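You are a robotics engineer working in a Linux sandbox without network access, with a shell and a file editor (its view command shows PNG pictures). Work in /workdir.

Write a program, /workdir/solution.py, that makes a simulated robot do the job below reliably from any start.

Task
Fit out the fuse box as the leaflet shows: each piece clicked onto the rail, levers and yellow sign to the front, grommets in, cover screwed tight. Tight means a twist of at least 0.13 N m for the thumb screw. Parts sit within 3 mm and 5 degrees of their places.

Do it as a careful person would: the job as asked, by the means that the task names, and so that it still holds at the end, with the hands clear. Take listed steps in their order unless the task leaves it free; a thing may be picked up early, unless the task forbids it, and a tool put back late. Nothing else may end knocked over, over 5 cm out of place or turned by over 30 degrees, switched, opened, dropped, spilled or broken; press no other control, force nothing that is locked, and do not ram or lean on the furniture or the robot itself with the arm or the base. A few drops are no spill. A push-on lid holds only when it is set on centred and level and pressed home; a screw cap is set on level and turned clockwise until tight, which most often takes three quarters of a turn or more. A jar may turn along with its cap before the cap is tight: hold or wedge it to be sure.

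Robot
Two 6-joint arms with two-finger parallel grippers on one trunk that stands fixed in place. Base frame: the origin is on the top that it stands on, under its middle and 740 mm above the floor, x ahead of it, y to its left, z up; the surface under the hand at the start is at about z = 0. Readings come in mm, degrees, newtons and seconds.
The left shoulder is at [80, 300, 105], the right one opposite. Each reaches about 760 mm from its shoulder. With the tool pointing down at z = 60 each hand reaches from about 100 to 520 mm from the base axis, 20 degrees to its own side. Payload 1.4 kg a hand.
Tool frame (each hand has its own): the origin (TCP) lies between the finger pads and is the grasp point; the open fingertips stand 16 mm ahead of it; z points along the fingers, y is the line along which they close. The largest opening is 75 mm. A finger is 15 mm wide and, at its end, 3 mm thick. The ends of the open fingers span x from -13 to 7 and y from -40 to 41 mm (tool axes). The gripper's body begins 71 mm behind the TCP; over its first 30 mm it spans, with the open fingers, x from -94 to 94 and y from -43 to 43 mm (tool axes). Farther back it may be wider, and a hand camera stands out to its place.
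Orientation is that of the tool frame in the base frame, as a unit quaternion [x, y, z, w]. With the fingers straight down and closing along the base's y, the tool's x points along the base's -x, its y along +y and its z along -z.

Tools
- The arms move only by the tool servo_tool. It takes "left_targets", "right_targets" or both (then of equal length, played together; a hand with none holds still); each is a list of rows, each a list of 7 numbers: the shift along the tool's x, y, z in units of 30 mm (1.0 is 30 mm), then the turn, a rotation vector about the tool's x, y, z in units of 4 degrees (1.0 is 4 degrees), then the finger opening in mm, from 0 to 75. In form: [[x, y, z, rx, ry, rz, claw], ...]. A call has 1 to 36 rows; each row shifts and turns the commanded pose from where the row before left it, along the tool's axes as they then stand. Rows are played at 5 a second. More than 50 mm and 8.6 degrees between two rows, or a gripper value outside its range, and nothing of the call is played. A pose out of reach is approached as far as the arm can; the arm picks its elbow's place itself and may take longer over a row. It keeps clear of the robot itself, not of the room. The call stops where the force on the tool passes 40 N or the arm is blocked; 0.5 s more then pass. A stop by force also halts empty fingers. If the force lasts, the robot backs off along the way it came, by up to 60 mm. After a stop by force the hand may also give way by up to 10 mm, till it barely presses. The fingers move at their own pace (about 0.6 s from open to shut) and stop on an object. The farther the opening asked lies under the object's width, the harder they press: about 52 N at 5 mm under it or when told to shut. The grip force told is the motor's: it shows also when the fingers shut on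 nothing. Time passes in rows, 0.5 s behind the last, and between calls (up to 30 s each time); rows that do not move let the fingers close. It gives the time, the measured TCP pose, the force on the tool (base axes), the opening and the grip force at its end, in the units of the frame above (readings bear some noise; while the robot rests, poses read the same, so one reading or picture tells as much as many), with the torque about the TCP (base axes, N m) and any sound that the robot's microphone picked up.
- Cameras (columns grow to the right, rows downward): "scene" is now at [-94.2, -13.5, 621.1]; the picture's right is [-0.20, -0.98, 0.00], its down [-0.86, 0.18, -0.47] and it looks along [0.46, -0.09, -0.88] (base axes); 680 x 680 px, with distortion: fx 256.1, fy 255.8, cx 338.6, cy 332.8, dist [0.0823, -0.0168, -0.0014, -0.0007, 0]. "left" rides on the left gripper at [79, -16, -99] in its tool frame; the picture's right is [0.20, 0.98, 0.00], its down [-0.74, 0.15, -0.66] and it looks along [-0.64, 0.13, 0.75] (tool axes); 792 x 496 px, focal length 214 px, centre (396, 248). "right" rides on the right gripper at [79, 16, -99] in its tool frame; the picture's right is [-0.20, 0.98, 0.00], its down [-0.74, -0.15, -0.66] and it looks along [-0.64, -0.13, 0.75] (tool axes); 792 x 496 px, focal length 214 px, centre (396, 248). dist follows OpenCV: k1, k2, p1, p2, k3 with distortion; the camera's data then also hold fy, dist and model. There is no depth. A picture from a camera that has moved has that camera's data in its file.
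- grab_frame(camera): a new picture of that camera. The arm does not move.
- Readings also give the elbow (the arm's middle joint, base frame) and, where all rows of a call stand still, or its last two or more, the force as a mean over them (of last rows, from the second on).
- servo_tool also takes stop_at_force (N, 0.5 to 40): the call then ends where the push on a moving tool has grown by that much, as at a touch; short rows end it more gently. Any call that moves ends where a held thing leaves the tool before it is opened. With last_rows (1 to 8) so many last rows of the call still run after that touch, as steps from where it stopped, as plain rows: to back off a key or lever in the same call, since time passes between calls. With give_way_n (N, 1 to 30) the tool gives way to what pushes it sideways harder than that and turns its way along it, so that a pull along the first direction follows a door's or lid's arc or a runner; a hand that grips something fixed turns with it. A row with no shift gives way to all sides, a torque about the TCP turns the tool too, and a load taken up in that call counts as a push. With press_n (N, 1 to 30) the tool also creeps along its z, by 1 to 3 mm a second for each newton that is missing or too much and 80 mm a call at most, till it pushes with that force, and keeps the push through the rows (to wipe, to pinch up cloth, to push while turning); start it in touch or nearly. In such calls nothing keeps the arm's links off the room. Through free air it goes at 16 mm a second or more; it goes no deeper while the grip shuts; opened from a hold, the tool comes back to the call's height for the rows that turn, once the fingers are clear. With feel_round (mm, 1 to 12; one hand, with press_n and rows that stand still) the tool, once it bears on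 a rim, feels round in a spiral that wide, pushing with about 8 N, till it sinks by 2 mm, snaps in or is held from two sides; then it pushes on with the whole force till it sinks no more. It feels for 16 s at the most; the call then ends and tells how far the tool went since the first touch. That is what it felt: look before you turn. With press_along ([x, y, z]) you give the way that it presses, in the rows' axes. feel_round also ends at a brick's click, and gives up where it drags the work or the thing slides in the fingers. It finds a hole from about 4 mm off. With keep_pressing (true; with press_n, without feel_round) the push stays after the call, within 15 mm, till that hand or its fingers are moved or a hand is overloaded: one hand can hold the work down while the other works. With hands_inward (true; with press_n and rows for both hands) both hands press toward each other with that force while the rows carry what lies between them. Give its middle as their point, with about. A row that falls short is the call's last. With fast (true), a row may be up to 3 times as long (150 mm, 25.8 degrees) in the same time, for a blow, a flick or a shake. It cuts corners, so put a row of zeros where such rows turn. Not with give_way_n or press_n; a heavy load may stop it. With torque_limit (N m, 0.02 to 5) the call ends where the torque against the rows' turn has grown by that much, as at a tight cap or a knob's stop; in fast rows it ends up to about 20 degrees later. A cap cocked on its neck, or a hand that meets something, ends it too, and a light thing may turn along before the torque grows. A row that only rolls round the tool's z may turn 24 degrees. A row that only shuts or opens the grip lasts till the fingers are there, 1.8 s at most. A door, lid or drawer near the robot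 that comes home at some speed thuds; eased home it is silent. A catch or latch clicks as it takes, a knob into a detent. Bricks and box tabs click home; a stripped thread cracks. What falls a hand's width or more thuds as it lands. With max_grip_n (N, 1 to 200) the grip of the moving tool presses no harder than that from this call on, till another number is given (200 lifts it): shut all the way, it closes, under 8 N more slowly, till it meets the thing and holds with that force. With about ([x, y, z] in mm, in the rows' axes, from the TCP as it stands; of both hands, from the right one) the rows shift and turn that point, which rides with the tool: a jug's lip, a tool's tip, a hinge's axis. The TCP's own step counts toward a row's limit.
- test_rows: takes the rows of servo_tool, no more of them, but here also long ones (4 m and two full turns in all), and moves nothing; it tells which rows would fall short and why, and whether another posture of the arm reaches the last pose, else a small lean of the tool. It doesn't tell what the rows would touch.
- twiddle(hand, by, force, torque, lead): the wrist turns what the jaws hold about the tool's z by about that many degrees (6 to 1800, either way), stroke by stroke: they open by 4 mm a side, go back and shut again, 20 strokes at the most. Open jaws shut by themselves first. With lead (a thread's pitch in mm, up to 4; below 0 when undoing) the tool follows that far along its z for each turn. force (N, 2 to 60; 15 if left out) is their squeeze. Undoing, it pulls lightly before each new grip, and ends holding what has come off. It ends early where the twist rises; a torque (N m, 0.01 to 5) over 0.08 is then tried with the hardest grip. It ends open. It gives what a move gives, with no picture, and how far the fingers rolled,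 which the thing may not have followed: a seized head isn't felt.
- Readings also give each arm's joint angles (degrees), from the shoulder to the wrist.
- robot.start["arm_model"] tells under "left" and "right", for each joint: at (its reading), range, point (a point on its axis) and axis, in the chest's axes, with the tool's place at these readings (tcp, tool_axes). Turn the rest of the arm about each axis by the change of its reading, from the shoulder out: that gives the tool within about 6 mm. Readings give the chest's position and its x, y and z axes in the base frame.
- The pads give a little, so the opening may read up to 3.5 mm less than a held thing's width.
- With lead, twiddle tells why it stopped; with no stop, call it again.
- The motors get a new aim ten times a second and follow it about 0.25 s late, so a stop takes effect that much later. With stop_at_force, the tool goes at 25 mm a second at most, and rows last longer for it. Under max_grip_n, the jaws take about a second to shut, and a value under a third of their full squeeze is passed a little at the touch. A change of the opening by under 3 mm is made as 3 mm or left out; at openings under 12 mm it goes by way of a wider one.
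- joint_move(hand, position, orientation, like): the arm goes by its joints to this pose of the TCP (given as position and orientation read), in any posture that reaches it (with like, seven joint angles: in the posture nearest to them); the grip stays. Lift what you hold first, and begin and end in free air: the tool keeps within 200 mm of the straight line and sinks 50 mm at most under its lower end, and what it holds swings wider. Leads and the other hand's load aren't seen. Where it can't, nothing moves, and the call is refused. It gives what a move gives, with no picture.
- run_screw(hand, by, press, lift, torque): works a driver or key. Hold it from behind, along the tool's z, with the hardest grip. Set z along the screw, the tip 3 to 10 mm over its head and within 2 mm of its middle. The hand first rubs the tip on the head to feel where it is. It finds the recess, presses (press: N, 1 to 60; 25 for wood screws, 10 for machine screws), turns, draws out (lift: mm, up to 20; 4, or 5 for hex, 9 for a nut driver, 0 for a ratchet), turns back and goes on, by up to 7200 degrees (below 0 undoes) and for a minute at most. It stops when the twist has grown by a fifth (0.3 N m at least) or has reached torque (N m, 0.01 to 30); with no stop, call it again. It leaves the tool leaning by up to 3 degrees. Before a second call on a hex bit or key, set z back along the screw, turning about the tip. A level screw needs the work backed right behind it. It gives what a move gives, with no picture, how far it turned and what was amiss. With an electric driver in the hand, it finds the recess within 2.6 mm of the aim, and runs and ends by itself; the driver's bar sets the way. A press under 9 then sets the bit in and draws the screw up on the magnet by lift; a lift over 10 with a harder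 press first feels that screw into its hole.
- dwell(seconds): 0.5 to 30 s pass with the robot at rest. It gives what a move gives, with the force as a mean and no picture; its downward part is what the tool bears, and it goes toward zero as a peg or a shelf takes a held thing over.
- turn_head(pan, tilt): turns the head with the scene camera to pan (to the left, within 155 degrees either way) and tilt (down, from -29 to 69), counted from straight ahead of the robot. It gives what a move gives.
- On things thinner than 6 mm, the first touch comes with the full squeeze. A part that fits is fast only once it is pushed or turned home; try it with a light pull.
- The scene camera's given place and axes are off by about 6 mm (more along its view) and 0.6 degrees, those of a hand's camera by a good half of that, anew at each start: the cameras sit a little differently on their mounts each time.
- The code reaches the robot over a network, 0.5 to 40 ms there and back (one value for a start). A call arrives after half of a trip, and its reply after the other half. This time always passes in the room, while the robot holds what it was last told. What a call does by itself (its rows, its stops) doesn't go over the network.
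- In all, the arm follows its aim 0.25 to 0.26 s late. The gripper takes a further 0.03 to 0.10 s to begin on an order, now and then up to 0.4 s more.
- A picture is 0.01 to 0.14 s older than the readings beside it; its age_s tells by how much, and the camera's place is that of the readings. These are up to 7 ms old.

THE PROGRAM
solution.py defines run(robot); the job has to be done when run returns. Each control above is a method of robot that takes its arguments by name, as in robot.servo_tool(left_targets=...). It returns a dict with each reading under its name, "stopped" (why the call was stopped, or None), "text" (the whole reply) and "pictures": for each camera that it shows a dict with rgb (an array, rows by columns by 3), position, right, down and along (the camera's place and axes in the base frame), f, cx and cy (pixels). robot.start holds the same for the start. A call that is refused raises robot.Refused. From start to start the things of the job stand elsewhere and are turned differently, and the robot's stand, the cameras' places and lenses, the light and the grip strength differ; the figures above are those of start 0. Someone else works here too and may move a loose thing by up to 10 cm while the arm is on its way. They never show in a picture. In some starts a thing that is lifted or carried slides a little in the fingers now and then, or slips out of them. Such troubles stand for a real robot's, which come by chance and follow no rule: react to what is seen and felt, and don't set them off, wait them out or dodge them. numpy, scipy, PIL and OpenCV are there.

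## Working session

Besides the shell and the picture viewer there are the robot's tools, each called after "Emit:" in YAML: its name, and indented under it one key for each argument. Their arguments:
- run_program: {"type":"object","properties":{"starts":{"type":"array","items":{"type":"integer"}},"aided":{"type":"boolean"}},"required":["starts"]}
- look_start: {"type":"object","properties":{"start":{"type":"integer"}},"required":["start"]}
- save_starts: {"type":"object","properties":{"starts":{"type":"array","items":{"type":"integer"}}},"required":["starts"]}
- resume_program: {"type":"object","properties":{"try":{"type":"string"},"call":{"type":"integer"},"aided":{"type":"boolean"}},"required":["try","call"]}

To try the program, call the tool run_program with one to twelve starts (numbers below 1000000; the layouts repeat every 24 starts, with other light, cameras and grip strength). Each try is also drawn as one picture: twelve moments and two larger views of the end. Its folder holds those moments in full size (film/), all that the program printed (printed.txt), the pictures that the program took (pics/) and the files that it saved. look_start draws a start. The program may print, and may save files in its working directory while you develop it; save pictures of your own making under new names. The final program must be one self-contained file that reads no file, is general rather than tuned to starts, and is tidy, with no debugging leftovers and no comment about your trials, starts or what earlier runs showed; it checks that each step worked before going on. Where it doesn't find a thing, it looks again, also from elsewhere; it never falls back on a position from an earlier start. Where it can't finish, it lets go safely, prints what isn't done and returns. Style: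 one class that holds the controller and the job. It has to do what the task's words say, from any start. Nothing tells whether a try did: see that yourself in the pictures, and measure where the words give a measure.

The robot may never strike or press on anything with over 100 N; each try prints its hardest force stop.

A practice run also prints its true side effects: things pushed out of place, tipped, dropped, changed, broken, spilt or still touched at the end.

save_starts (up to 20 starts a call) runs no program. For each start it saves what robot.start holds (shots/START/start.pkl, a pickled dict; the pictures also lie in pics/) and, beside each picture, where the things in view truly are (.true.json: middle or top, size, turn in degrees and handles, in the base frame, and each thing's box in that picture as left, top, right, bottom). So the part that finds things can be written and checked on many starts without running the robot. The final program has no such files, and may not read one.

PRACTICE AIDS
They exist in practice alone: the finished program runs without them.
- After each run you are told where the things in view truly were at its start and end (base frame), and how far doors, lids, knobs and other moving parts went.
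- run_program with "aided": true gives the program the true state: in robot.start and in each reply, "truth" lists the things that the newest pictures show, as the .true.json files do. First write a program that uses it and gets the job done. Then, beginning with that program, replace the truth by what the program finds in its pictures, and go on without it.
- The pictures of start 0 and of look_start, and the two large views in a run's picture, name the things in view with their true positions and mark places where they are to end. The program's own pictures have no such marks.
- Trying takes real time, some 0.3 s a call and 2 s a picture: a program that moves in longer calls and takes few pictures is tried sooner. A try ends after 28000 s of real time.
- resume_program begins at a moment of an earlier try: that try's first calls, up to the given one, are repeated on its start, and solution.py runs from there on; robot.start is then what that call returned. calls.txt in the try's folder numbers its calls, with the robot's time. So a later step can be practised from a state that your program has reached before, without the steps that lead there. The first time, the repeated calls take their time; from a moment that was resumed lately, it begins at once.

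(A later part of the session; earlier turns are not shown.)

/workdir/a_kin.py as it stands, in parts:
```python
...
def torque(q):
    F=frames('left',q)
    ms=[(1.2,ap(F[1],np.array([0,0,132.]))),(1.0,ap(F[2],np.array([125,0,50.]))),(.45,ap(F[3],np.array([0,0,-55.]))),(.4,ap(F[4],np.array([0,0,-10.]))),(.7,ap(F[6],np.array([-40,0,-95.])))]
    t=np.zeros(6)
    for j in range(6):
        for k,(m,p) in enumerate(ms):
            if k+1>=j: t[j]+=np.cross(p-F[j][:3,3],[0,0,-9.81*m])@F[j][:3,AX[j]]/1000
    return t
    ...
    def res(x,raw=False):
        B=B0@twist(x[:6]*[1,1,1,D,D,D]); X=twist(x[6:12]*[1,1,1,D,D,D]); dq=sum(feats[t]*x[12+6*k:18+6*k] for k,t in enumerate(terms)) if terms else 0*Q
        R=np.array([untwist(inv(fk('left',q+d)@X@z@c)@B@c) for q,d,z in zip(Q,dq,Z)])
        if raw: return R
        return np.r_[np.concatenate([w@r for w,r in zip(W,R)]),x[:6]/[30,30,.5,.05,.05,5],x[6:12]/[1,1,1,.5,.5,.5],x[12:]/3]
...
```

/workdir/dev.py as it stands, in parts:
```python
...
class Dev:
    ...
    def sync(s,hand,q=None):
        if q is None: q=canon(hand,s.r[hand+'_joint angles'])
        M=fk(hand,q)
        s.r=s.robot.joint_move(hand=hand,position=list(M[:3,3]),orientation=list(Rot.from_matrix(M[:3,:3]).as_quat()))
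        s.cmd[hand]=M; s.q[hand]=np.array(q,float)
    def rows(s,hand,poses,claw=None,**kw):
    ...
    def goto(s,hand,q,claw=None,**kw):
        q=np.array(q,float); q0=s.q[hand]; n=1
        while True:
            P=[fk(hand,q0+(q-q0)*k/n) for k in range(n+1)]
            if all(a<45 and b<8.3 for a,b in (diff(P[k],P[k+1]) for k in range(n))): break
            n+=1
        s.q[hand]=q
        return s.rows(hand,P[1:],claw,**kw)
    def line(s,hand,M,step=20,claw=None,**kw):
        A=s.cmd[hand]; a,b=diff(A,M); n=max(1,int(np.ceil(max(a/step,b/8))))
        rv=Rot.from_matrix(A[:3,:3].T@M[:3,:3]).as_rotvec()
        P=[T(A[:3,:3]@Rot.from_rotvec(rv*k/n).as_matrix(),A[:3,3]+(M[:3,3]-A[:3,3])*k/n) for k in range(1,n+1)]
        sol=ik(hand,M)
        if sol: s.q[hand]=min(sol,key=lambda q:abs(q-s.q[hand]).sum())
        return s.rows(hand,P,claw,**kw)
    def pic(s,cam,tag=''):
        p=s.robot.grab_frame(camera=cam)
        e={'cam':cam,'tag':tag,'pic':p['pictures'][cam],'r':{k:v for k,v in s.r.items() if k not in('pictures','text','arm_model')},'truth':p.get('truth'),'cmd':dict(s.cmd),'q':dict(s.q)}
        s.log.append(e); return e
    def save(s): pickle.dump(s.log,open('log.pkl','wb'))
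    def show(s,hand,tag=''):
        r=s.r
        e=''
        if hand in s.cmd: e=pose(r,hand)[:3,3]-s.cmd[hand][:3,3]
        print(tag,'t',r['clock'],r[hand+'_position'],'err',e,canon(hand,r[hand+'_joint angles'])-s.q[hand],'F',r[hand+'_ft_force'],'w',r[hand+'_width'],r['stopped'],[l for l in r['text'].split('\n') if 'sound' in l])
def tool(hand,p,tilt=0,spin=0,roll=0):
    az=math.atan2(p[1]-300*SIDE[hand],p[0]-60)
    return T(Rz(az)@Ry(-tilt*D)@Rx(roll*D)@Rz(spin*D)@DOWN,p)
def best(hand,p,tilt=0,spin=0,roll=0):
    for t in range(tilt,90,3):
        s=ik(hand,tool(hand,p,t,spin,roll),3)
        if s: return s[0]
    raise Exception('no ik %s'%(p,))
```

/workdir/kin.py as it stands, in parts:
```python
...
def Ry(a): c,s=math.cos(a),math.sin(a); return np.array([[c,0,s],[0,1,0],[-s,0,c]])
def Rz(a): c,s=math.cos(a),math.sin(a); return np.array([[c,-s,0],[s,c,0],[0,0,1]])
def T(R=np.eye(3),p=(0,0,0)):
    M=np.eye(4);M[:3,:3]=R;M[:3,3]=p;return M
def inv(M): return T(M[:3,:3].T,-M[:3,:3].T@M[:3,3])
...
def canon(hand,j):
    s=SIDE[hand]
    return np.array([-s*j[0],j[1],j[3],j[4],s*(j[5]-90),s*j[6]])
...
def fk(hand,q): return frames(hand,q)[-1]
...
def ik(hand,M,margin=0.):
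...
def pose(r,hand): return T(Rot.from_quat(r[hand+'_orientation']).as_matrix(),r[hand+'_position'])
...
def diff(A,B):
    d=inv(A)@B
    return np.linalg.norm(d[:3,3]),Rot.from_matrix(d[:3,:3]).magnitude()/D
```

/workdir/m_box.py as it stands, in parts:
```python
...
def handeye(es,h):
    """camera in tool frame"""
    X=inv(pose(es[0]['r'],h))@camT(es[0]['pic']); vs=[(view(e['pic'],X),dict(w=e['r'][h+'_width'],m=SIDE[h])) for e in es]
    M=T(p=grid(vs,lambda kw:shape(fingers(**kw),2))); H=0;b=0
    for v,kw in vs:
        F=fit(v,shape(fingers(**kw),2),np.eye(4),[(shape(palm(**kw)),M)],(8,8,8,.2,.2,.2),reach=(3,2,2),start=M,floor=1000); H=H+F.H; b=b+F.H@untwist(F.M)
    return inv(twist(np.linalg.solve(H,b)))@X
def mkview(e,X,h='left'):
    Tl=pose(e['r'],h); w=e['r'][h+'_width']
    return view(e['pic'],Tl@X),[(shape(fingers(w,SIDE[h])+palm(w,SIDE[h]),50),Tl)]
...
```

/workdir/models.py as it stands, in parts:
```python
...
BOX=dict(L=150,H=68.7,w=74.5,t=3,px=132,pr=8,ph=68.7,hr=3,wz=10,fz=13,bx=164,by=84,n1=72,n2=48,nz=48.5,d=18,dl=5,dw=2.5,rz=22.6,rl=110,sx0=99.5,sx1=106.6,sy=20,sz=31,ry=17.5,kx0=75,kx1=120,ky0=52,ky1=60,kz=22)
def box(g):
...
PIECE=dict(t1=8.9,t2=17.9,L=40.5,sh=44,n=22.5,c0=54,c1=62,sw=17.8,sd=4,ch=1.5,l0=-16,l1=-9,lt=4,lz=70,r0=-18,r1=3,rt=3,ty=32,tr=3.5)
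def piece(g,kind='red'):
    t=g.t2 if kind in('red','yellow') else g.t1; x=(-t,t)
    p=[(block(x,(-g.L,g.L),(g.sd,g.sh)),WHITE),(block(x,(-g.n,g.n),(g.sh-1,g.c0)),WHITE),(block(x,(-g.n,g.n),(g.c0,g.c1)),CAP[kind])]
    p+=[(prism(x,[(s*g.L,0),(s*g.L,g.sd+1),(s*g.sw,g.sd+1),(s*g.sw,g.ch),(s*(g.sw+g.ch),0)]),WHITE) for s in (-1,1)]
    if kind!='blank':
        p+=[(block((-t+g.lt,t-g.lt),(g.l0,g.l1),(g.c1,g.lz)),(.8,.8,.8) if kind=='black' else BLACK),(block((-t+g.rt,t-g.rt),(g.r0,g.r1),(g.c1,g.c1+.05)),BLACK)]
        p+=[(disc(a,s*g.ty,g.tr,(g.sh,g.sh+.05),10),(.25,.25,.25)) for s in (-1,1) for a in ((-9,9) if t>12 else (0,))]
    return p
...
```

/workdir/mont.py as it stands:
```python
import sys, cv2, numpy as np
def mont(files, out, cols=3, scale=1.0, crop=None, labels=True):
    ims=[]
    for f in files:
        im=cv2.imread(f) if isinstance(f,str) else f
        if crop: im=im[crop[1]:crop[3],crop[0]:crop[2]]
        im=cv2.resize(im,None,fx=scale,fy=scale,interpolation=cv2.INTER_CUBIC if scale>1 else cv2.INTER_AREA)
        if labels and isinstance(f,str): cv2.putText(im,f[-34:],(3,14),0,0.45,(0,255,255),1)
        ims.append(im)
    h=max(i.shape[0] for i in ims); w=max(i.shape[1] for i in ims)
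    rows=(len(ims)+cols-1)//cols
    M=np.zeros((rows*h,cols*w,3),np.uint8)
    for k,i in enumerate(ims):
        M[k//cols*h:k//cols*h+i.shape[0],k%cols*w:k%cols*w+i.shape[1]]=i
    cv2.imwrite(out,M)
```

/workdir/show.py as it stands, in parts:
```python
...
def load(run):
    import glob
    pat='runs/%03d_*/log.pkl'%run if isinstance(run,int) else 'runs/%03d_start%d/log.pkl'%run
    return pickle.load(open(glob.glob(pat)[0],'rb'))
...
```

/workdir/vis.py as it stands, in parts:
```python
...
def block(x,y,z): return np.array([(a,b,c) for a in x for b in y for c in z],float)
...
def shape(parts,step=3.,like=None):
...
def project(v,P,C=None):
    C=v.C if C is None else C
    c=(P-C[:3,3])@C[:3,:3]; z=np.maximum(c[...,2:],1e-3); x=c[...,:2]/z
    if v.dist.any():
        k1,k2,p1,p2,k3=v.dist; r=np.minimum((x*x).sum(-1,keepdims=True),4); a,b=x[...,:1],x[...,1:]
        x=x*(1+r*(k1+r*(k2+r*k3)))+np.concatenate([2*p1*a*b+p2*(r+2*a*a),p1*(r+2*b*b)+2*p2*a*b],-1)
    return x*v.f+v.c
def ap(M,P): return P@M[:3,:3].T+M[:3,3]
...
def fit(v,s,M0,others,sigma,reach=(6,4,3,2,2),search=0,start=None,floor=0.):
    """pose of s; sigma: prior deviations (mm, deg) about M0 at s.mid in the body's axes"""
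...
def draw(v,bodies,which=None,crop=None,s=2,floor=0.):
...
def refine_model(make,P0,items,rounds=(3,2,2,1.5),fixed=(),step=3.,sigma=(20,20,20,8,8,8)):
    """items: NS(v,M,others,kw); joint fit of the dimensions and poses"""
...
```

```bash
cd /workdir && cat > a_fr.py <<'E'
from show import *
import a_kin_t as K
np.set_printoptions(precision=2,suppress=True,linewidth=220)
for s in (1,6,13,20):
    L=[e for e in load((7,s)) if e['tag']=='box']
    Qc=np.array([e['q']['left'] for e in L]); Q=np.array([canon('left',e['r']['left_joint angles']) for e in L]); E=(Qc-Q)[1:]; dq=np.diff(Qc,axis=0); TQ=np.array([K.torque(q) for q in Q])[1:]
    print(s)
    for j in range(6):
        A=np.c_[np.ones(len(E)),np.sign(dq[:,j]),TQ[:,j]-TQ[:,j].mean()]; k=abs(dq[:,j])>2; x=np.linalg.lstsq(A[k],E[k,j],rcond=None)[0]
        print('  j',j+1,x,'res %.2f'%(A[k]@x-E[k,j]).std(), (E[:,j]*np.sign(dq[:,j]))[:14])
print(L[0]['r'])
E
sed -n '/^AX=/,/return t/p' a_kin.py > a_kin_t.py; sed -i '1i from vis import *' a_kin_t.py; python a_fr.py
```

```text
1
  j 1 [-0.16  0.14  0.  ] res 0.29 [ 0.04  0.52  0.13 -0.11  0.07 -0.25 -0.01  0.53  0.23  0.09  0.2  -0.08  0.14  0.49]
  j 2 [0.06 0.3  0.02] res 0.20 [ 0.39  0.15  0.23  0.38  0.14  0.37  0.08  0.5   0.25 -0.19  0.29  0.09  0.34  0.64]
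  j 3 [-0.07  0.43 -0.23] res 0.25 [ 0.43  0.33  0.28  0.25  0.54  0.54 -0.14  0.6   0.19  0.11  0.3   0.4   0.53  0.85]
  j 4 [ 0.   0.2 -0.2] res 0.24 [ 0.28  0.31  0.12  0.5   0.1  -0.37 -0.07  0.34  0.27 -0.03  0.08  0.42  0.06  0.05]
  j 5 [ 0.02  0.15 -0.41] res 0.19 [ 0.27 -0.19  0.07  0.19  0.03  0.42 -0.01  0.1   0.12  0.32  0.38  0.21  0.19  0.24]
  j 6 [ 0.08  0.18 -4.66] res 0.25 [-0.14  0.41  0.2  -0.36  0.34 -0.31  0.19 -0.12  0.24  0.28  0.46  0.23  0.09  0.09]
6
  j 1 [0.06 0.23 0.  ] res 0.25 [-0.4   0.17  0.25  0.48  0.32  0.57  0.26  0.54  0.22  0.55 -0.17 -0.21  0.63  0.  ]
  j 2 [-0.02  0.29 -0.07] res 0.27 [-0.17 -0.07  0.39  0.2   0.51  0.66 -0.02  0.46 -0.21  0.31  0.07  0.6  -0.1  -0.12]
  j 3 [ 0.07  0.22 -0.15] res 0.39 [-0.12 -0.1  -0.3   0.21  0.73  0.11 -0.02  0.67 -0.34  0.91  0.6  -0.34 -0.   -0.42]
  j 4 [-0.06  0.13 -0.2 ] res 0.24 [-0.29  0.05 -0.34 -0.    0.47  0.13  0.21  0.39  0.03 -0.19  0.19  0.64  0.46  0.13]
  j 5 [ 0.04  0.28 -0.26] res 0.14 [ 0.55  0.28  0.19  0.46  0.33  0.67  0.34  0.49  0.14  0.42  0.19 -0.09  0.4   0.27]
  j 6 [-0.08  0.31 12.31] res 0.30 [ 0.87  0.34  0.62  0.67  0.22 -0.07  0.14  0.55  0.11  0.73 -0.45 -0.21 -0.27 -0.16]
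13
  j 1 [0.03 0.21 0.  ] res 0.20 [ 0.22  0.12  0.35  0.33  0.25  0.19  0.31  0.21 -0.04  0.29  0.16  0.03  0.54  0.28]
  j 2 [ 0.08  0.29 -0.05] res 0.25 [ 0.13 -0.04  0.27  0.43 -0.14  0.38 -0.06 -0.01  0.63 -0.07  0.03 -0.05  0.48  0.53]
  j 3 [-0.11  0.27  0.12] res 0.38 [-0.14  0.52 -0.   -0.24 -0.04  0.39 -0.21 -0.33  0.38 -0.26  0.13  0.18  0.44  0.95]
  j 4 [ 0.08  0.24 -0.23] res 0.32 [ 0.01  0.41  0.19  0.07  0.6  -0.1  -0.26  0.04  0.25  0.59 -0.05  0.16  0.11  0.6 ]
  j 5 [-0.02  0.26 -0.52] res 0.18 [0.54 0.23 0.13 0.54 0.33 0.1  0.47 0.4  0.22 0.11 0.21 0.71 0.63 0.31]
  j 6 [-0.04  0.31 -0.07] res 0.26 [ 0.37  0.26  0.12  0.15  0.91  0.41  0.42  0.16  0.63 -0.11  0.21  0.07  0.57  0.15]
20
  j 1 [0.03 0.23 0.  ] res 0.14 [0.12 0.2  0.47 0.24 0.06 0.02 0.06 0.1  0.55 0.2  0.14 0.19 0.41 0.53]
  j 2 [-0.02  0.26  0.02] res 0.16 [0.22 0.12 0.54 0.42 0.17 0.36 0.56 0.26 0.41 0.14 0.09 0.06 0.07 0.17]
  j 3 [ 0.22  0.3  -0.05] res 0.21 [ 0.3   0.15  0.91  0.2   0.25  0.18  0.61  0.15  0.5   0.51  0.49 -0.25 -0.02 -0.24]
  j 4 [-0.08  0.22  0.32] res 0.24 [ 0.25  0.48 -0.66 -0.27  0.23  0.49  0.25  0.29  0.35  0.61  0.34 -0.08  0.03  0.11]
  j 5 [-0.01  0.33 -0.35] res 0.14 [0.16 0.2  0.71 0.45 0.26 0.24 0.19 0.43 0.43 0.52 0.19 0.38 0.54 0.41]
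  j 6 [-0.04  0.37 -3.21] res 0.15 [0.28 0.57 0.78 0.46 0.56 0.53 0.55 0.3  0.38 0.08 0.33 0.97 0.29 0.38]
{'stopped': None, 'clock': 18.4, 'left_position': [360.0, 346.8, 150.0], 'left_orientation': [-0.642, 0.76, -0.091, -0.044], 'left_ft_force': [-4.1, -2.0, -3.0], 'left_wrist_torque': [0.04, -0.03, -0.03], 'left_width': 20.0, 'left_gripper_force': 0.0, 'left_joint angles': [-22.2, 11.6, 0.0, 88.7, 81.3, 78.4, 58.1], 'left_elbow': [128.1, 328.1, 363.9], 'right_position': [329.7, -299.7, 329.5], 'right_orientation': [-0.001, 0.82, 0.0, 0.572], 'right_ft_force': [0.1, -0.2, 0.0], 'right_wrist_torque': [0.01, 0.01, 0.03], 'right_width': 0.0, 'right_gripper_force': 42.6, 'right_joint angles': [0.1, -39.3, 0.0, 108.1, 41.4, 90.0, -0.1], 'right_elbow': [-87.0, -299.9, 309.0], "left joints allow a turn about the tool's z of": [190.0, -60.0], 'chest position': [-0.0, 0.1, 105.0], 'chest axes': [[1.0, 0.0, 0.0], [0.0, 1.0, 0.0], [0.0, 0.0, 1.0]], 'head pan, tilt': [31.4, 59.1], 'truth': [{'name': 'cable grommet', 'centre': [259.0, -66.0, 13.0], 'size': [34.0, 14.0, 27.0], 'yaw': -73.0, 'tilt': 0, 'foot_top_z': [0.0, 27.0]}, {'name': 'cable grommet', 'centre': [460.0, -74.0, 13.0], 'size': [34.0, 14.0, 27.0], 'yaw': -55.0, 'tilt': 0, 'foot_top_z': [0.0, 27.0]}, {'name': 'fuse box cover', 'centre': [372.0, 87.0, 10.0], 'size': [300.0, 150.0, 20.0], 'yaw': -2.0, 'tilt': 0, 'foot_top_z': [0.0, 20.0]}, {'name': 'isolator', 'centre': [417.0, 662.0, 18.0], 'size': [36.0, 81.0, 70.0], 'yaw': 58.0, 'tilt': 90, 'foot_top_z': [0.0, 36.0]}, {'name': 'cooker trip', 'centre': [280.0, 601.0, 9.0], 'size': [18.0, 81.0, 70.0], 'yaw': 68.0, 'tilt': 90, 'foot_top_z': [0.0, 18.0]}, {'name': 'ring trip', 'centre': [55.0, 636.0, 9.0], 'size': [18.0, 81.0, 70.0], 'yaw': 56.0, 'tilt': 90, 'foot_top_z':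 [0.0, 18.0]}, {'name': 'heater trip', 'centre': [231.0, 723.0, 9.0], 'size': [18.0, 81.0, 70.0], 'yaw': 70.0, 'tilt': 90, 'foot_top_z': [0.0, 18.0]}, {'name': 'shed trip', 'centre': [412.0, 457.0, 9.0], 'size': [18.0, 81.0, 70.0], 'yaw': 9.0, 'tilt': 90, 'foot_top_z': [0.0, 18.0]}, {'name': 'lighting trip', 'centre': [440.0, 827.0, 9.0], 'size': [18.0, 81.0, 70.0], 'yaw': 32.0, 'tilt': 90, 'foot_top_z': [0.0, 18.0]}, {'name': 'lighting trip', 'centre': [158.0, 828.0, 9.0], 'size': [18.0, 81.0, 70.0], 'yaw': 155.0, 'tilt': 90, 'foot_top_z': [0.0, 18.0]}, {'name': 'blanking piece', 'centre': [329.0, 837.0, 9.0], 'size': [18.0, 81.0, 62.0], 'yaw': 7.0, 'tilt': 90, 'foot_top_z': [0.0, 18.0]}, {'name': 'thumb screw', 'centre': [92.0, 92.0, 10.0], 'size': [19.0, 19.0, 31.0], 'yaw': -138.0, 'tilt': 91, 'foot_top_z': [0.0, 19.0]}, {'name': 'thumb screw', 'centre': [176.0, -115.0, 10.0], 'size': [19.0, 19.0, 31.0], 'yaw': 150.0, 'tilt': 91, 'foot_top_z': [-1.0, 20.0]}, {'name': 'leaflet', 'centre': [584.0, 394.0, 133.0], 'size': [420.0, 193.0, 265.0], 'yaw': -89.0, 'tilt': 0, 'foot_top_z': [0.0, 265.0]}]}
```

```bash
cd /workdir && cat > solution.py <<'E'
import sys
sys.path.insert(0,'/workdir')
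from dev import *
np.set_printoptions(precision=2,suppress=True,linewidth=200)
def run(robot):
    d=Dev(robot); h='right'
    d.sync(h); print('sync',d.r['clock'])
    M=tool(h,(320,-380,60),0,60); q=ik(h,M)[0]
    d.goto(h,q,claw=0); d.show(h)
    Q=lambda:canon(h,d.r[h+'_joint angles'])
    for k in list(range(1,9))+list(range(7,-4,-1)):
        d.goto(h,q+.25*k); print(k*.25,Q()-q,d.r['clock'],d.r[h+'_ft_force'])
    rng=np.random.default_rng(0)
    for n in range(5):
        G=M@T(Rot.from_rotvec(rng.normal(0,1,3)*D).as_matrix(),rng.normal(0,3,3)); g=ik(h,G)[0]; c=g.copy()
        for k in range(4):
            d.goto(h,c); print('it',k,Q()-g,pose(d.r,h)[:3,3]-G[:3,3]); c=c+(g-Q())
    d.goto(h,q); d.line(h,T(M[:3,:3],(320,-380,30)))
    d.show(h,'above')
    for F in (4,8,15):
        r=robot.servo_tool(right_targets=[[0,0,5/30,0,0,0,0]]*8,stop_at_force=F); print(r['text'].split('\n')[0][:300]); d.r=r; d.show(h,'touch%d'%F)
        d.r=robot.servo_tool(right_targets=[[0,0,0,0,0,0,0]]*3); d.show(h,'still')
        d.r=robot.servo_tool(right_targets=[[0,0,-5/30,0,0,0,0]]*4); d.show(h,'up20')
    d.r=robot.servo_tool(right_targets=[[0,0,5/30,0,0,0,0]]*3); d.show(h,'down15')
    d.r=robot.servo_tool(right_targets=[[0,0,0,0,0,0,0]]*10,press_n=20); d.show(h,'press'); print(d.r['text'])
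    d.r=robot.servo_tool(right_targets=[[0,0,0,0,0,0,0]]*3); d.show(h,'still')
    d.r=robot.servo_tool(right_targets=[[0,0,-5/30,0,0,0,0]]*4); d.show(h,'up20')
    d.sync(h,ik(h,T(M[:3,:3],(320,-380,30)))[0]); d.show(h,'sync')
    for z in range(18,-10,-3):
        d.line(h,T(M[:3,:3],(320,-380,z))); d.show(h,'z%d'%z)
    d.line(h,M)
E
```

```text
(no output)
```

Emit:
run_program:
  starts: [3]

```text
start 3: the program ran to its end; ended at 61 s after 68 calls; force stops 0; side effects: none; picture: runs/008_start3/film.png
truly, at the start (base frame, mm): cable grommet middle [335.0, -82.0, 13.0], turned -92.0 degrees; cable grommet middle [295.0, -104.0, 13.0], turned -104.0 degrees; fuse box cover middle [230.0, 88.0, 10.0], turned -17.0 degrees; isolator middle [224.0, 823.0, 18.0], turned -111.0 degrees; trip switch middle [79.0, 514.0, 18.0], turned 18.0 degrees; cooker trip middle [251.0, 706.0, 9.0], turned 125.0 degrees; ring trip middle [217.0, 591.0, 9.0], turned 57.0 degrees; heater trip middle [134.0, 758.0, 9.0], turned 6.0 degrees; shed trip middle [343.0, 619.0, 9.0], turned -176.0 degrees; lighting trip middle [461.0, 690.0, 9.0], turned -113.0 degrees; lighting trip middle [410.0, 837.0, 9.0], turned -54.0 degrees; blanking piece middle [414.0, 511.0, 9.0], turned -119.0 degrees; thumb screw middle [220.0, -63.0, 19.0], turned -90.0 degrees; thumb screw middle [220.0, -117.0, 19.0], turned -90.0 degrees; leaflet middle [579.0, 400.0, 133.0], turned -90.0 degrees
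truly, at the end (base frame, mm): cable grommet middle [335.0, -82.0, 13.0], turned -92.0 degrees; cable grommet middle [295.0, -104.0, 13.0], turned -104.0 degrees; fuse box cover middle [230.0, 88.0, 10.0], turned -17.0 degrees; isolator middle [224.0, 823.0, 18.0], turned -111.0 degrees; trip switch middle [79.0, 514.0, 18.0], turned 18.0 degrees; cooker trip middle [251.0, 706.0, 9.0], turned 125.0 degrees; ring trip middle [217.0, 591.0, 9.0], turned 57.0 degrees; heater trip middle [134.0, 758.0, 9.0], turned 6.0 degrees; shed trip middle [343.0, 619.0, 9.0], turned -176.0 degrees; lighting trip middle [461.0, 690.0, 9.0], turned -113.0 degrees; lighting trip middle [410.0, 837.0, 9.0], turned -54.0 degrees; blanking piece middle [414.0, 511.0, 9.0], turned -119.0 degrees; thumb screw middle [220.0, -63.0, 19.0], turned -90.0 degrees; thumb screw middle [220.0, -117.0, 19.0], turned -90.0 degrees; leaflet middle [579.0, 400.0, 133.0], turned -90.0 degrees

left_position: [396.4, 296.2, 116.8]
left_orientation: [0.0, 1.0, -0.003, -0.007]
left_ft_force: [0.3, 0.6, 0.6]
left_mean force: [0.05, -0.11, 0.02]
left_wrist_torque: [-0.02, 0.01, 0.02]
left_width: 74.9
left_gripper_force: 0.0
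left_joint angles: [0.4, 25.1, 0.0, 75.9, 79.8, 89.7, 0.4]
left_elbow: [191.8, 299.1, 344.2]
right_position: [320.1, -380.9, 14.8]
right_orientation: [-0.365, 0.931, -0.006, 0.002]
right_ft_force: [1.2, 1.4, 19.0]
right_mean force: [1.05, 1.04, 14.63]
right_wrist_torque: [0.19, 0.04, 0.02]
right_width: 0.0
right_gripper_force: 36.0
right_joint angles: [-9.7, 10.3, 0.0, 119.2, 49.9, 90.4, -52.5]
right_elbow: [125.9, -311.1, 365.1]
right joints allow a turn about the tool's z of: [180.0, -60.0]
chest position: [-0.0, -0.0, 105.0]
chest axes: [[1.0, 0.0, 0.0002], [0.0, 1.0, -0.0002], [-0.0002, 0.0002, 1.0]]
head pan, tilt: [33.1, 56.3]
still t 50.4 [320.1, -380.9, 14.8] err [  0.1  -0.9 -15.2] [ 0.02  0.95  2.62 -4.17 -0.5  -0.12] F [0.9, 1.3, 18.8] w 0.0 None []
up20 t 51.7 [320.1, -381.0, 16.2] err [  0.1  -1.  -13.8] [ 0.12  0.75  2.52 -3.87 -0.5  -0.12] F [0.7, 0.1, 5.4] w 0.0 None []
sync t 52.5 [318.3, -379.6, 27.6] err [-1.7  0.4 -2.4] [ 0.32  0.25  0.42 -0.17 -0.5  -0.22] F [-0.7, 0.0, -2.0] w 0.0 None []
z18 t 53.2 [321.4, -381.5, 20.4] err [ 1.4 -1.5  2.4] [ 0.02 -0.32 -0.07 -0.1  -0.5  -0.02] F [0.1, 0.9, 1.9] w 0.0 None []
z15 t 53.9 [319.9, -381.0, 16.8] err [-0.1 -1.   1.8] [ 0.12 -0.31 -0.08  0.09 -0.5  -0.12] F [-1.2, 0.6, 0.2] w 0.0 None []
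z12 t 54.7 [320.4, -380.8, 16.3] err [ 0.4 -0.8  4.3] [ 0.12 -0.51 -0.38  0.58 -0.5  -0.12] F [-1.4, 1.0, 3.7] w 0.0 None []
z9 t 55.4 [320.7, -380.9, 16.3] err [ 0.7 -0.9  7.3] [ 0.02 -0.81 -0.77  1.28 -0.5  -0.02] F [1.6, 1.1, 6.7] w 0.0 None []
z6 t 56.1 [320.7, -380.8, 16.0] err [ 0.7 -0.8 10. ] [ 0.12 -1.12 -1.15  1.87 -0.5  -0.12] F [-0.1, 0.4, 7.1] w 0.0 None []
z3 t 56.8 [320.7, -380.8, 15.8] err [ 0.7 -0.8 12.8] [ 0.12 -1.44 -1.53  2.57 -0.5  -0.12] F [0.4, 0.5, 9.9] w 0.0 None []
z0 t 57.5 [320.7, -380.6, 15.6] err [ 0.7 -0.6 15.6] [ 0.22 -1.87 -1.69  3.06 -0.5  -0.12] F [1.2, 0.8, 11.7] w 0.0 None []
z-3 t 58.3 [320.6, -381.1, 15.3] err [ 0.6 -1.1 18.3] [ 0.12 -2.2  -1.96  3.66 -0.5  -0.12] F [0.2, 1.2, 14.3] w 0.0 None []
z-6 t 59.0 [320.4, -381.3, 15.1] err [ 0.4 -1.3 21.1] [ 0.02 -2.54 -2.31  4.35 -0.5  -0.02] F [0.7, 1.5, 16.1] w 0.0 None []
z-9 t 59.7 [320.5, -381.1, 14.8] err [ 0.5 -1.1 23.8] [ 0.12 -2.79 -2.56  4.95 -0.5  -0.12] F [0.5, 1.4, 18.6] w 0.0 None []
```

```bash
cd /workdir && head -62 runs/008_start3/printed.txt | cut -c1-230
```

```text
sync 0.8
 t 2.5 [322.1, -378.1, 62.7] err [2.1 1.9 2.7] [ 0.42  0.38 -1.05  0.77 -0.1  -0.52] F [4.1, -1.9, 1.1] w 0.0 None []
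0.25 [ 0.42  0.18 -0.25  0.67  0.1  -0.22] 3.2 [0.8, -0.8, 0.1]
0.5 [ 0.62  0.28  0.25  0.57  0.2  -0.02] 3.9 [0.3, 0.0, 0.5]
0.75 [0.72 0.68 0.25 0.87 0.5  0.28] 4.7 [-0.5, 0.7, -0.5]
1.0 [1.02 0.68 0.95 0.87 0.5  0.48] 5.4 [2.0, -1.1, 2.2]
1.25 [1.32 0.78 1.35 1.07 0.9  0.98] 6.1 [1.4, -1.4, 0.9]
1.5 [1.42 1.08 1.55 1.27 1.2  1.18] 6.8 [-2.3, 0.5, 0.7]
1.75 [1.52 1.38 1.75 1.57 1.7  1.68] 7.5 [1.6, -0.5, 1.0]
2.0 [1.72 1.48 2.25 1.67 1.8  1.78] 8.3 [-1.5, -0.6, 0.3]
1.75 [1.72 1.78 1.85 1.77 1.7  1.78] 9.0 [-2.0, -0.7, -1.2]
1.5 [1.52 1.78 1.35 1.77 1.7  1.58] 9.7 [-1.4, 0.3, -1.5]
1.25 [1.32 1.68 1.25 1.57 1.5  1.58] 10.4 [0.8, 0.3, -1.8]
1.0 [1.02 1.28 1.15 1.27 1.2  1.38] 11.1 [2.1, -1.1, 0.1]
0.75 [0.62 0.88 1.15 0.77 1.1  1.18] 11.9 [-0.4, -0.2, -1.1]
0.5 [0.42 0.68 0.95 0.47 0.6  0.78] 12.6 [-1.4, 1.8, -2.2]
0.25 [0.52 0.68 0.65 0.27 0.3  0.58] 13.3 [1.2, -0.6, -0.7]
0.0 [ 0.02  0.18  0.55 -0.23  0.2   0.48] 14.0 [0.9, 0.3, -0.7]
-0.25 [-0.18  0.18  0.15 -0.23  0.    0.08] 14.8 [-0.5, 0.4, -0.6]
-0.5 [-0.38 -0.22  0.15 -0.63 -0.4  -0.32] 15.5 [1.3, 0.3, -0.6]
-0.75 [-0.88 -0.72 -0.25 -0.73 -0.4  -0.22] 16.2 [1.6, 0.8, 0.1]
it 0 [-0.37 -0.53  0.56 -0.55 -0.13  0.02] [-0.66 -2.11  0.38]
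it 1 [ 0.03  0.07  0.46  0.05 -0.03  0.12] [-2.36  0.19 -1.92]
it 2 [-0.07  0.27 -0.34  0.15  0.07  0.12] [ 1.24 -0.21  0.28]
it 3 [ 0.03  0.27 -0.44  0.25 -0.03  0.12] [ 1.54 -0.01  0.68]
it 0 [-0.46  0.1  -0.24  0.27  0.25  0.35] [-0.35 -1.81  0.32]
it 1 [-0.06  0.    0.06 -0.33  0.25  0.25] [ 0.95 -0.01 -0.28]
it 2 [ 0.14  0.    0.06 -0.03 -0.25 -0.05] [-0.15 -0.31  0.12]
it 3 [ 0.14  0.    0.06 -0.03 -0.25 -0.35] [-0.05  0.49  0.22]
it 0 [ 0.13 -0.21  0.05  0.11 -0.35 -0.29] [-0.92 -0.3   0.85]
it 1 [ 0.03 -0.21  0.05  0.01 -0.05  0.21] [-0.32 -0.1   0.85]
it 2 [0.03 0.09 0.05 0.11 0.05 0.21] [-0.52  0.1  -0.25]
it 3 [-0.07 -0.01  0.05  0.01  0.15  0.11] [-0.02 -0.2  -0.35]
it 0 [-0.33  0.1  -0.2   0.29  0.48  0.61] [ 0.14 -0.55  0.25]
it 1 [-0.13  0.2  -0.2   0.09 -0.32 -0.09] [ 0.44 -1.45  0.25]
it 2 [ 0.07  0.1   0.   -0.11 -0.22 -0.29] [ 0.44 -0.25 -0.45]
it 3 [ 0.07 -0.3   0.4  -0.31 -0.02  0.01] [-0.86  0.25 -0.45]
it 0 [-0.46  0.02  0.32  0.32 -0.07  0.21] [-3.16 -2.08 -0.84]
it 1 [ 0.04  0.02 -0.18  0.02  0.03  0.11] [1.14 0.12 0.76]
it 2 [ 0.14 -0.08 -0.28 -0.08  0.03  0.11] [1.84 0.72 1.26]
it 3 [ 0.34 -0.08  0.12 -0.18 -0.07 -0.39] [ 0.54  1.62 -0.24]
above t 32.4 [318.9, -379.6, 32.3] err [-1.1  0.4  2.3] [ 0.12 -0.85  0.32  0.03 -0.1  -0.02] F [1.7, 0.5, 0.6] w 0.0 None []
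clock: 34.0
touch4 t 34.0 [319.5, -379.7, 16.6] err [ -0.5   0.3 -13.4] [ 0.12  0.75  2.42 -3.47 -0.1  -0.02] F [-0.9, 0.9, -0.2] w 0.0 stopped in row 5 (right hand): the force on the tool changed by as much as was asked; the commanded pose n
still t 35.1 [318.7, -379.9, 16.9] err [ -1.3   0.1 -13.1] [-0.08  0.75  2.32 -3.27  0.    0.18] F [-1.0, -0.6, -0.5] w 0.0 None []
up20 t 36.4 [318.8, -379.9, 32.4] err [-1.2  0.1  2.4] [-0.08 -0.05 -0.48  0.93  0.    0.18] F [-0.5, -0.3, -2.2] w 0.0 None []
clock: 38.4
touch8 t 38.4 [319.6, -381.1, 16.9] err [ -0.4  -1.1 -13.1] [-0.28  1.05  2.02 -3.17  0.    0.28] F [-0.2, 0.1, 0.4] w 0.0 stopped in row 7 (right hand): the force on the tool changed by as much as was asked; the commanded pose no
still t 39.5 [319.5, -380.9, 16.8] err [ -0.5  -0.9 -13.2] [-0.18  1.05  2.02 -3.17  0.    0.28] F [0.0, -0.5, 0.2] w 0.0 None []
up20 t 40.8 [318.9, -380.7, 33.8] err [-1.1 -0.7  3.8] [-0.18 -0.25 -0.58  1.13  0.    0.18] F [0.4, 0.4, -0.2] w 0.0 None []
clock: 43.2
touch15 t 43.2 [318.5, -380.5, 16.9] err [ -1.5  -0.5 -13.1] [-0.08  1.15  1.92 -2.77 -0.1   0.08] F [-1.2, 0.9, 0.2] w 0.0 stopped in row 8 (right hand): the force on the tool changed by as much as was asked; the commanded pose n
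still t 44.3 [319.0, -380.5, 16.8] err [ -1.   -0.5 -13.2] [-0.08  1.15  1.92 -2.97 -0.1   0.08] F [-0.6, 0.0, 1.0] w 0.0 None []
up20 t 45.6 [317.9, -381.0, 33.4] err [-2.1 -1.   3.4] [-0.18 -0.35 -0.28  0.93 -0.1   0.08] F [2.7, 0.2, -1.0] w 0.0 None []
down15 t 46.8 [320.2, -380.6, 22.7] err [ 0.2 -0.6 -7.3] [-0.08  0.45  1.22 -2.07 -0.1   0.08] F [-0.2, -0.2, 0.7] w 0.0 None []
press t 49.3 [320.1, -380.9, 14.8] err [  0.1  -0.9 -15.2] [ 0.02  0.95  2.62 -4.17 -0.4  -0.12] F [1.2, 1.4, 19.0] w 0.0 None []
clock: 49.3
left_position: [396.4, 296.2, 116.8]
left_orientation: [0.0, 1.0, -0.003, -0.007]
left_ft_force: [0.3, 0.6, 0.6]
left_mean force: [0.05, -0.11, 0.02]
left_wrist_torque: [-0.02, 0.01, 0.02]
```

```bash
cd /workdir
cat > m_piece.py <<'E'
from models import *
import models
from show import load,camT,mont,zoom
from m_box import handeye,mkview
import pickle
np.set_printoptions(precision=2,suppress=True,linewidth=200)
L=load(5); X=handeye([L[i] for i in (17,18,19)],'left')
KIND={'isolator':'red','trip switch':'yellow','cooker trip':'orange','ring trip':'purple','heater trip':'blue','shed trip':'black','lighting trip':'green','blanking piece':'blank'}
tr={}
for e in L[:40]:
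    for t in e['truth'] or []:
        if t['name'] in KIND: tr[tuple(t['centre'])]=t
g=NS(**PIECE); items=[]
sb=(shape(box(NS(**BOX)),50),T(Rz(-90*D),(280,350,0)))
for t in tr.values():
    k=KIND[t['name']]; s=shape(piece(g,k),2); res=[]
    vs=[]
    for e in L[21:40]:
        v,o=mkview(e,X); c=np.array(t['centre']); uv=project(v,c); d=np.linalg.norm(c-v.C[:3,3])
        if d<260 and 50<uv[0]<740 and 40<uv[1]<450 and (uv[1]<205 or abs(uv[0]-396)>210): vs.append((d,v,o+[sb]))
    vs.sort(key=lambda a:a[0])
    if not vs: continue
    for a in (0,90,180,270):
        for sd in (1,-1):
            M=T(Rz((t['yaw']+a)*D)@Ry(sd*90*D),t['centre'])@T(p=-s.mid)
            res.append((np.mean([fit(v,s,M,o,(4,8,8,3,2,2),search=12).score for d,v,o in vs[:2]]),a,sd,M))
    res.sort(key=lambda r:-r[0]); print(t['name'],t['yaw'],len(vs),[(round(r[0],2),r[1],r[2]) for r in res[:3]])
    for d,v,o in vs:
        F=fit(v,s,res[0][3],o,(4,8,8,3,2,2),search=12); items.append(NS(v=v,M=F.M,M0=res[0][3],sigma=(3,4,4,1.5,1.5,1.5),others=o,kw=dict(kind=k),d=d,score=F.score))
pickle.dump(items,open('/tmp/pieces.pkl','wb'))
E
time python m_piece.py
```

```text
isolator -111.0 2 [(np.float64(0.74), 180, -1), (np.float64(0.65), 0, 1), (np.float64(0.24), 0, -1)]
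trip switch 18.0 3 [(np.float64(0.86), 180, -1), (np.float64(0.81), 0, 1), (np.float64(0.23), 180, 1)]
cooker trip 125.0 4 [(np.float64(0.85), 180, -1), (np.float64(0.81), 0, 1), (np.float64(0.28), 0, -1)]
ring trip 57.0 6 [(np.float64(0.8), 180, -1), (np.float64(0.78), 0, 1), (np.float64(0.24), 0, -1)]
heater trip 6.0 3 [(np.float64(0.66), 180, -1), (np.float64(0.57), 0, 1), (np.float64(0.29), 180, 1)]
shed trip -176.0 7 [(np.float64(0.83), 180, -1), (np.float64(0.8), 0, 1), (np.float64(0.22), 270, 1)]
lighting trip -113.0 2 [(np.float64(0.71), 180, -1), (np.float64(0.66), 0, 1), (np.float64(0.31), 180, 1)]
blanking piece -119.0 2 [(np.float64(0.82), 0, 1), (np.float64(0.82), 180, -1), (np.float64(0.28), 90, 1)]
real	0m8.904s
user	0m10.608s
sys	0m1.312s
```

```bash
cd /workdir && cat > m_piece2.py <<'E'
from models import *
from show import load,camT,mont,zoom
import pickle
items=[i for i in pickle.load(open('/tmp/pieces.pkl','rb')) if i.score>.45]
P=refine_model(piece,PIECE,items,rounds=(3,3,2,2,2,1.5),fixed=('L',),step=1.5)
items.sort(key=lambda i:i.d); ims=[]
for it in items[:12]:
    uv=project(it.v,ap(it.M,it.s.V)); a=np.maximum(uv.min(0)-8,0).astype(int); b=np.minimum(uv.max(0)+8,it.v.size).astype(int)
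    s=min(440/(b-a)); z=draw(it.v,[(it.s,it.M)]+it.others,[],crop=(*a,*b),s=s); ims.append((255*(z/255.)**.7).astype('u1'))
mont(ims,'v/a.png',4)
E
time python m_piece2.py
```

```text
3 rms 0.26 score 0.76
3 rms 0.24 score 0.82
2 rms 0.23 score 0.90
2 rms 0.21 score 0.91
2 rms 0.21 score 0.91
1.5 rms 0.21 score 0.91
t1=8.54, t2=17.52, L=40.50, sh=44.03, n=22.43, c0=52.03, c1=61.87, sw=17.92, sd=3.96, ch=1.58, l0=-15.66, l1=-9.19, lt=4.10, lz=69.63, r0=-17.09, r1=1.88, rt=2.73, ty=32.01, tr=4.22
real	0m4.777s
user	0m6.667s
sys	0m0.426s
```

View /workdir/v/a.png

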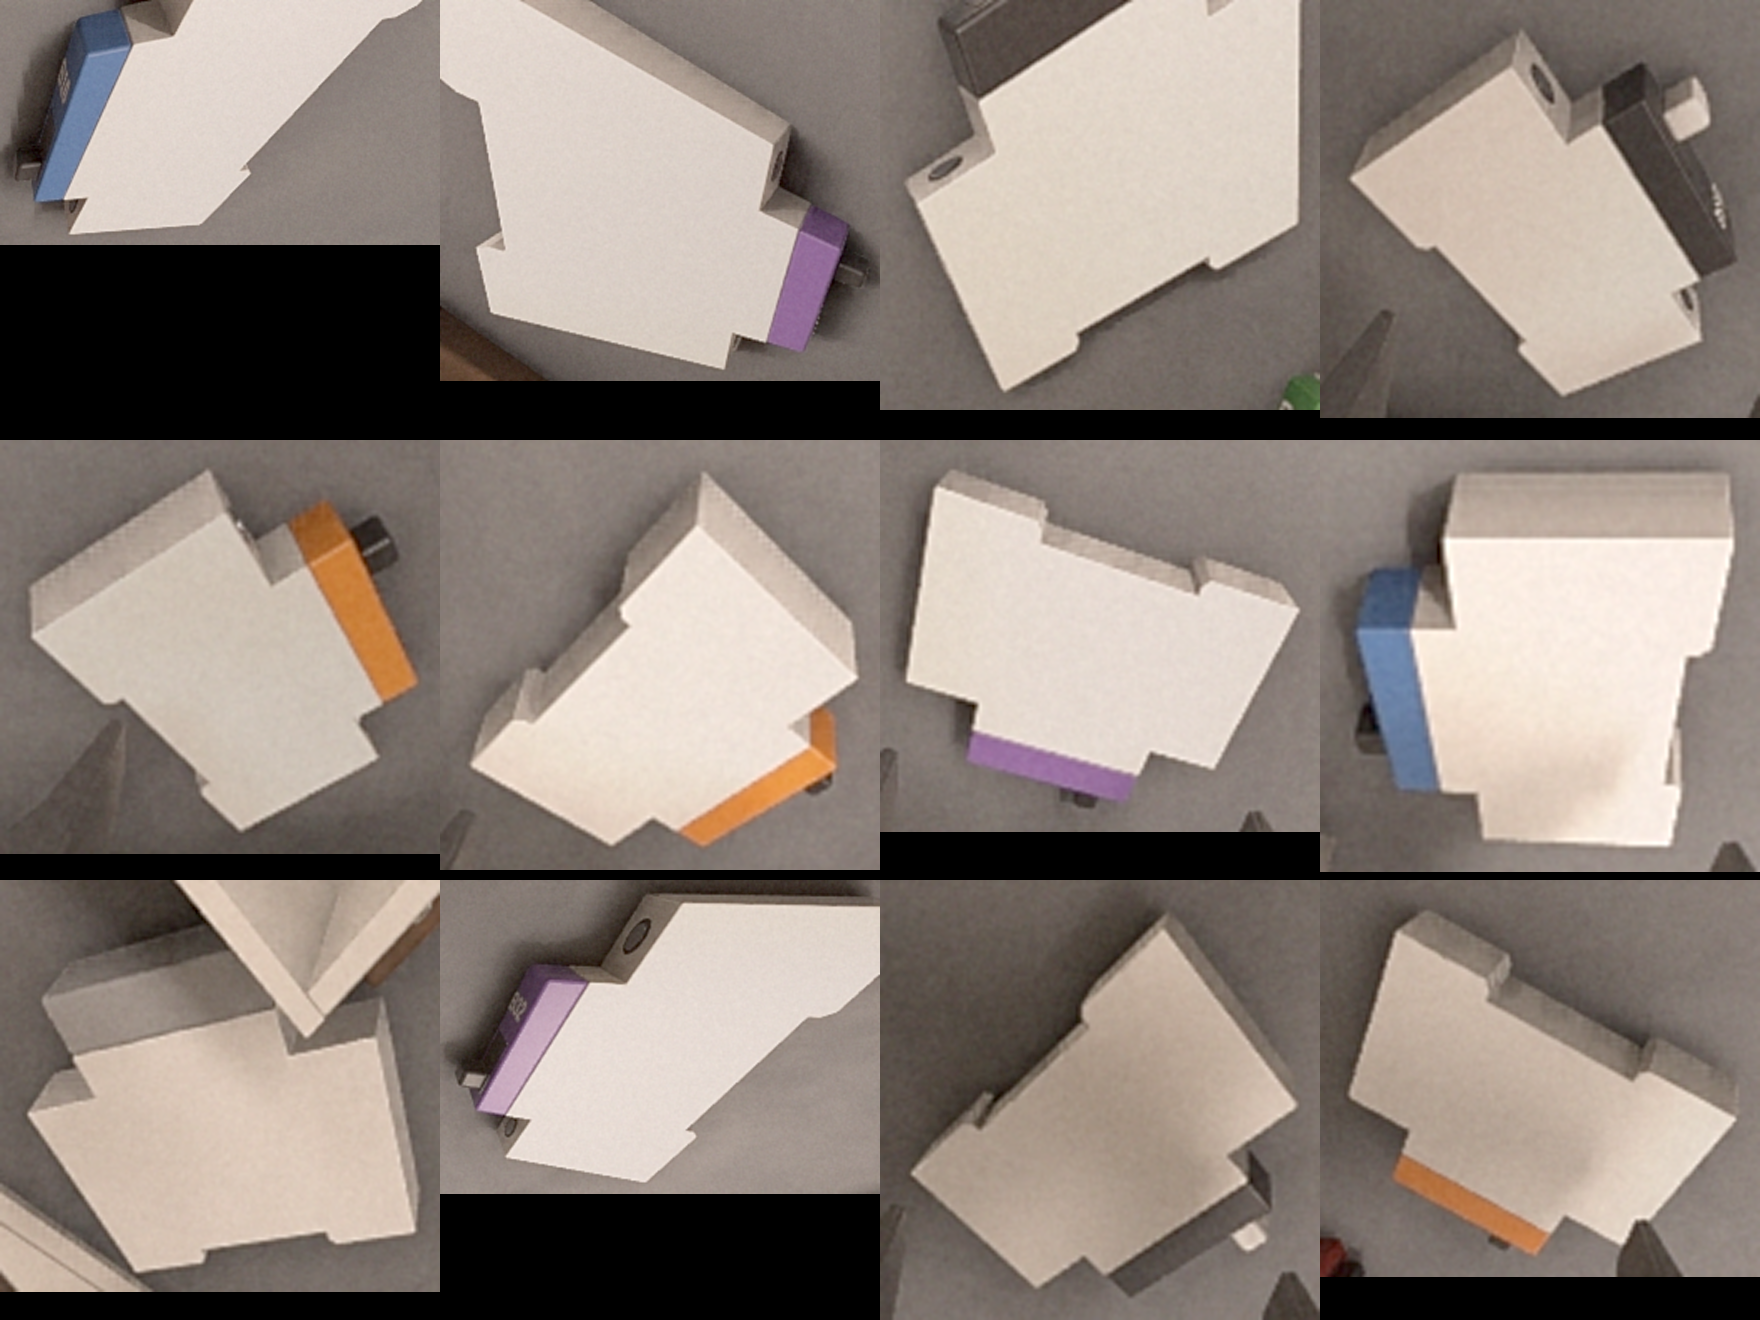

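```bash
cd /workdir && cat > solution.py <<'E'
import sys
sys.path.insert(0,'/workdir')
from dev import *
from vis import block,ap
G=np.vstack([block((-94,7),(-60,60),(-100,-60)),block((-7,7),(-40,40),(16,16.1)),block((64,94),(-31,31),(-114,-84))])
def run(robot):
    d=Dev(robot); h='left'
    d.sync('left'); d.sync('right')
    d.goto('left',best('left',(300,230,330),70)); d.goto('right',best('right',(280,-450,330),70))
    for w in (75,50,25,0):
        d.rows(h,[d.cmd[h]]*2,claw=w); d.pic(h,'fing')
    d.goto('left',best('left',(280,100,180),30),claw=75)
    tr={}
    for t in robot.start['truth']+d.pic('scene','s')['truth']+d.pic(h,'s')['truth']: tr[tuple(t['centre'])]=t
    rng=np.random.default_rng(1)
    for t in sorted(tr.values(),key=lambda t:t['name'],reverse=True):
        if t['name'] not in('cable grommet','thumb screw','fuse box cover'): continue
        n=0
        for k in range(20000):
            cov='cover' in t['name']
            M=tool(h,np.r_[np.array(t['centre'][:2])+rng.uniform(-90,90,2),rng.uniform(60,140) if cov else rng.uniform(52,62)],rng.uniform(-25,50),rng.uniform(-115,115),rng.uniform(-55,55))
            s=ik(h,M,3)
            if not s: continue
            c=ap(inv(M),np.array(t['centre']))-[79,-16,-99]; cz=c@[-.64,.13,.75]; u=c@[.2,.98,0]/cz*214; v=c@[-.74,.15,-.66]/cz*214
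            if cz<30 or abs(u)>250 or not -200<v<-55 or np.linalg.norm(c)>(220 if cov else 125): continue
            P=ap(M,G)
            if P[:,2].min()<43 and not (P[:,2].min()>40) or P[:,1].max()>175 or P[:,0].max()>480: continue
            up=lambda q:ik(h,T(p=(0,0,25))@fk(h,q),0)
            if not up(s[0]): continue
            a=up(d.q[h])
            if a: d.goto(h,a[0])
            d.goto(h,up(s[0])[0]); d.goto(h,s[0]); d.pic(h,t['name']); n+=1
            if n==(6 if cov else 5): break
    d.save()
E
```

```text
(no output)
```

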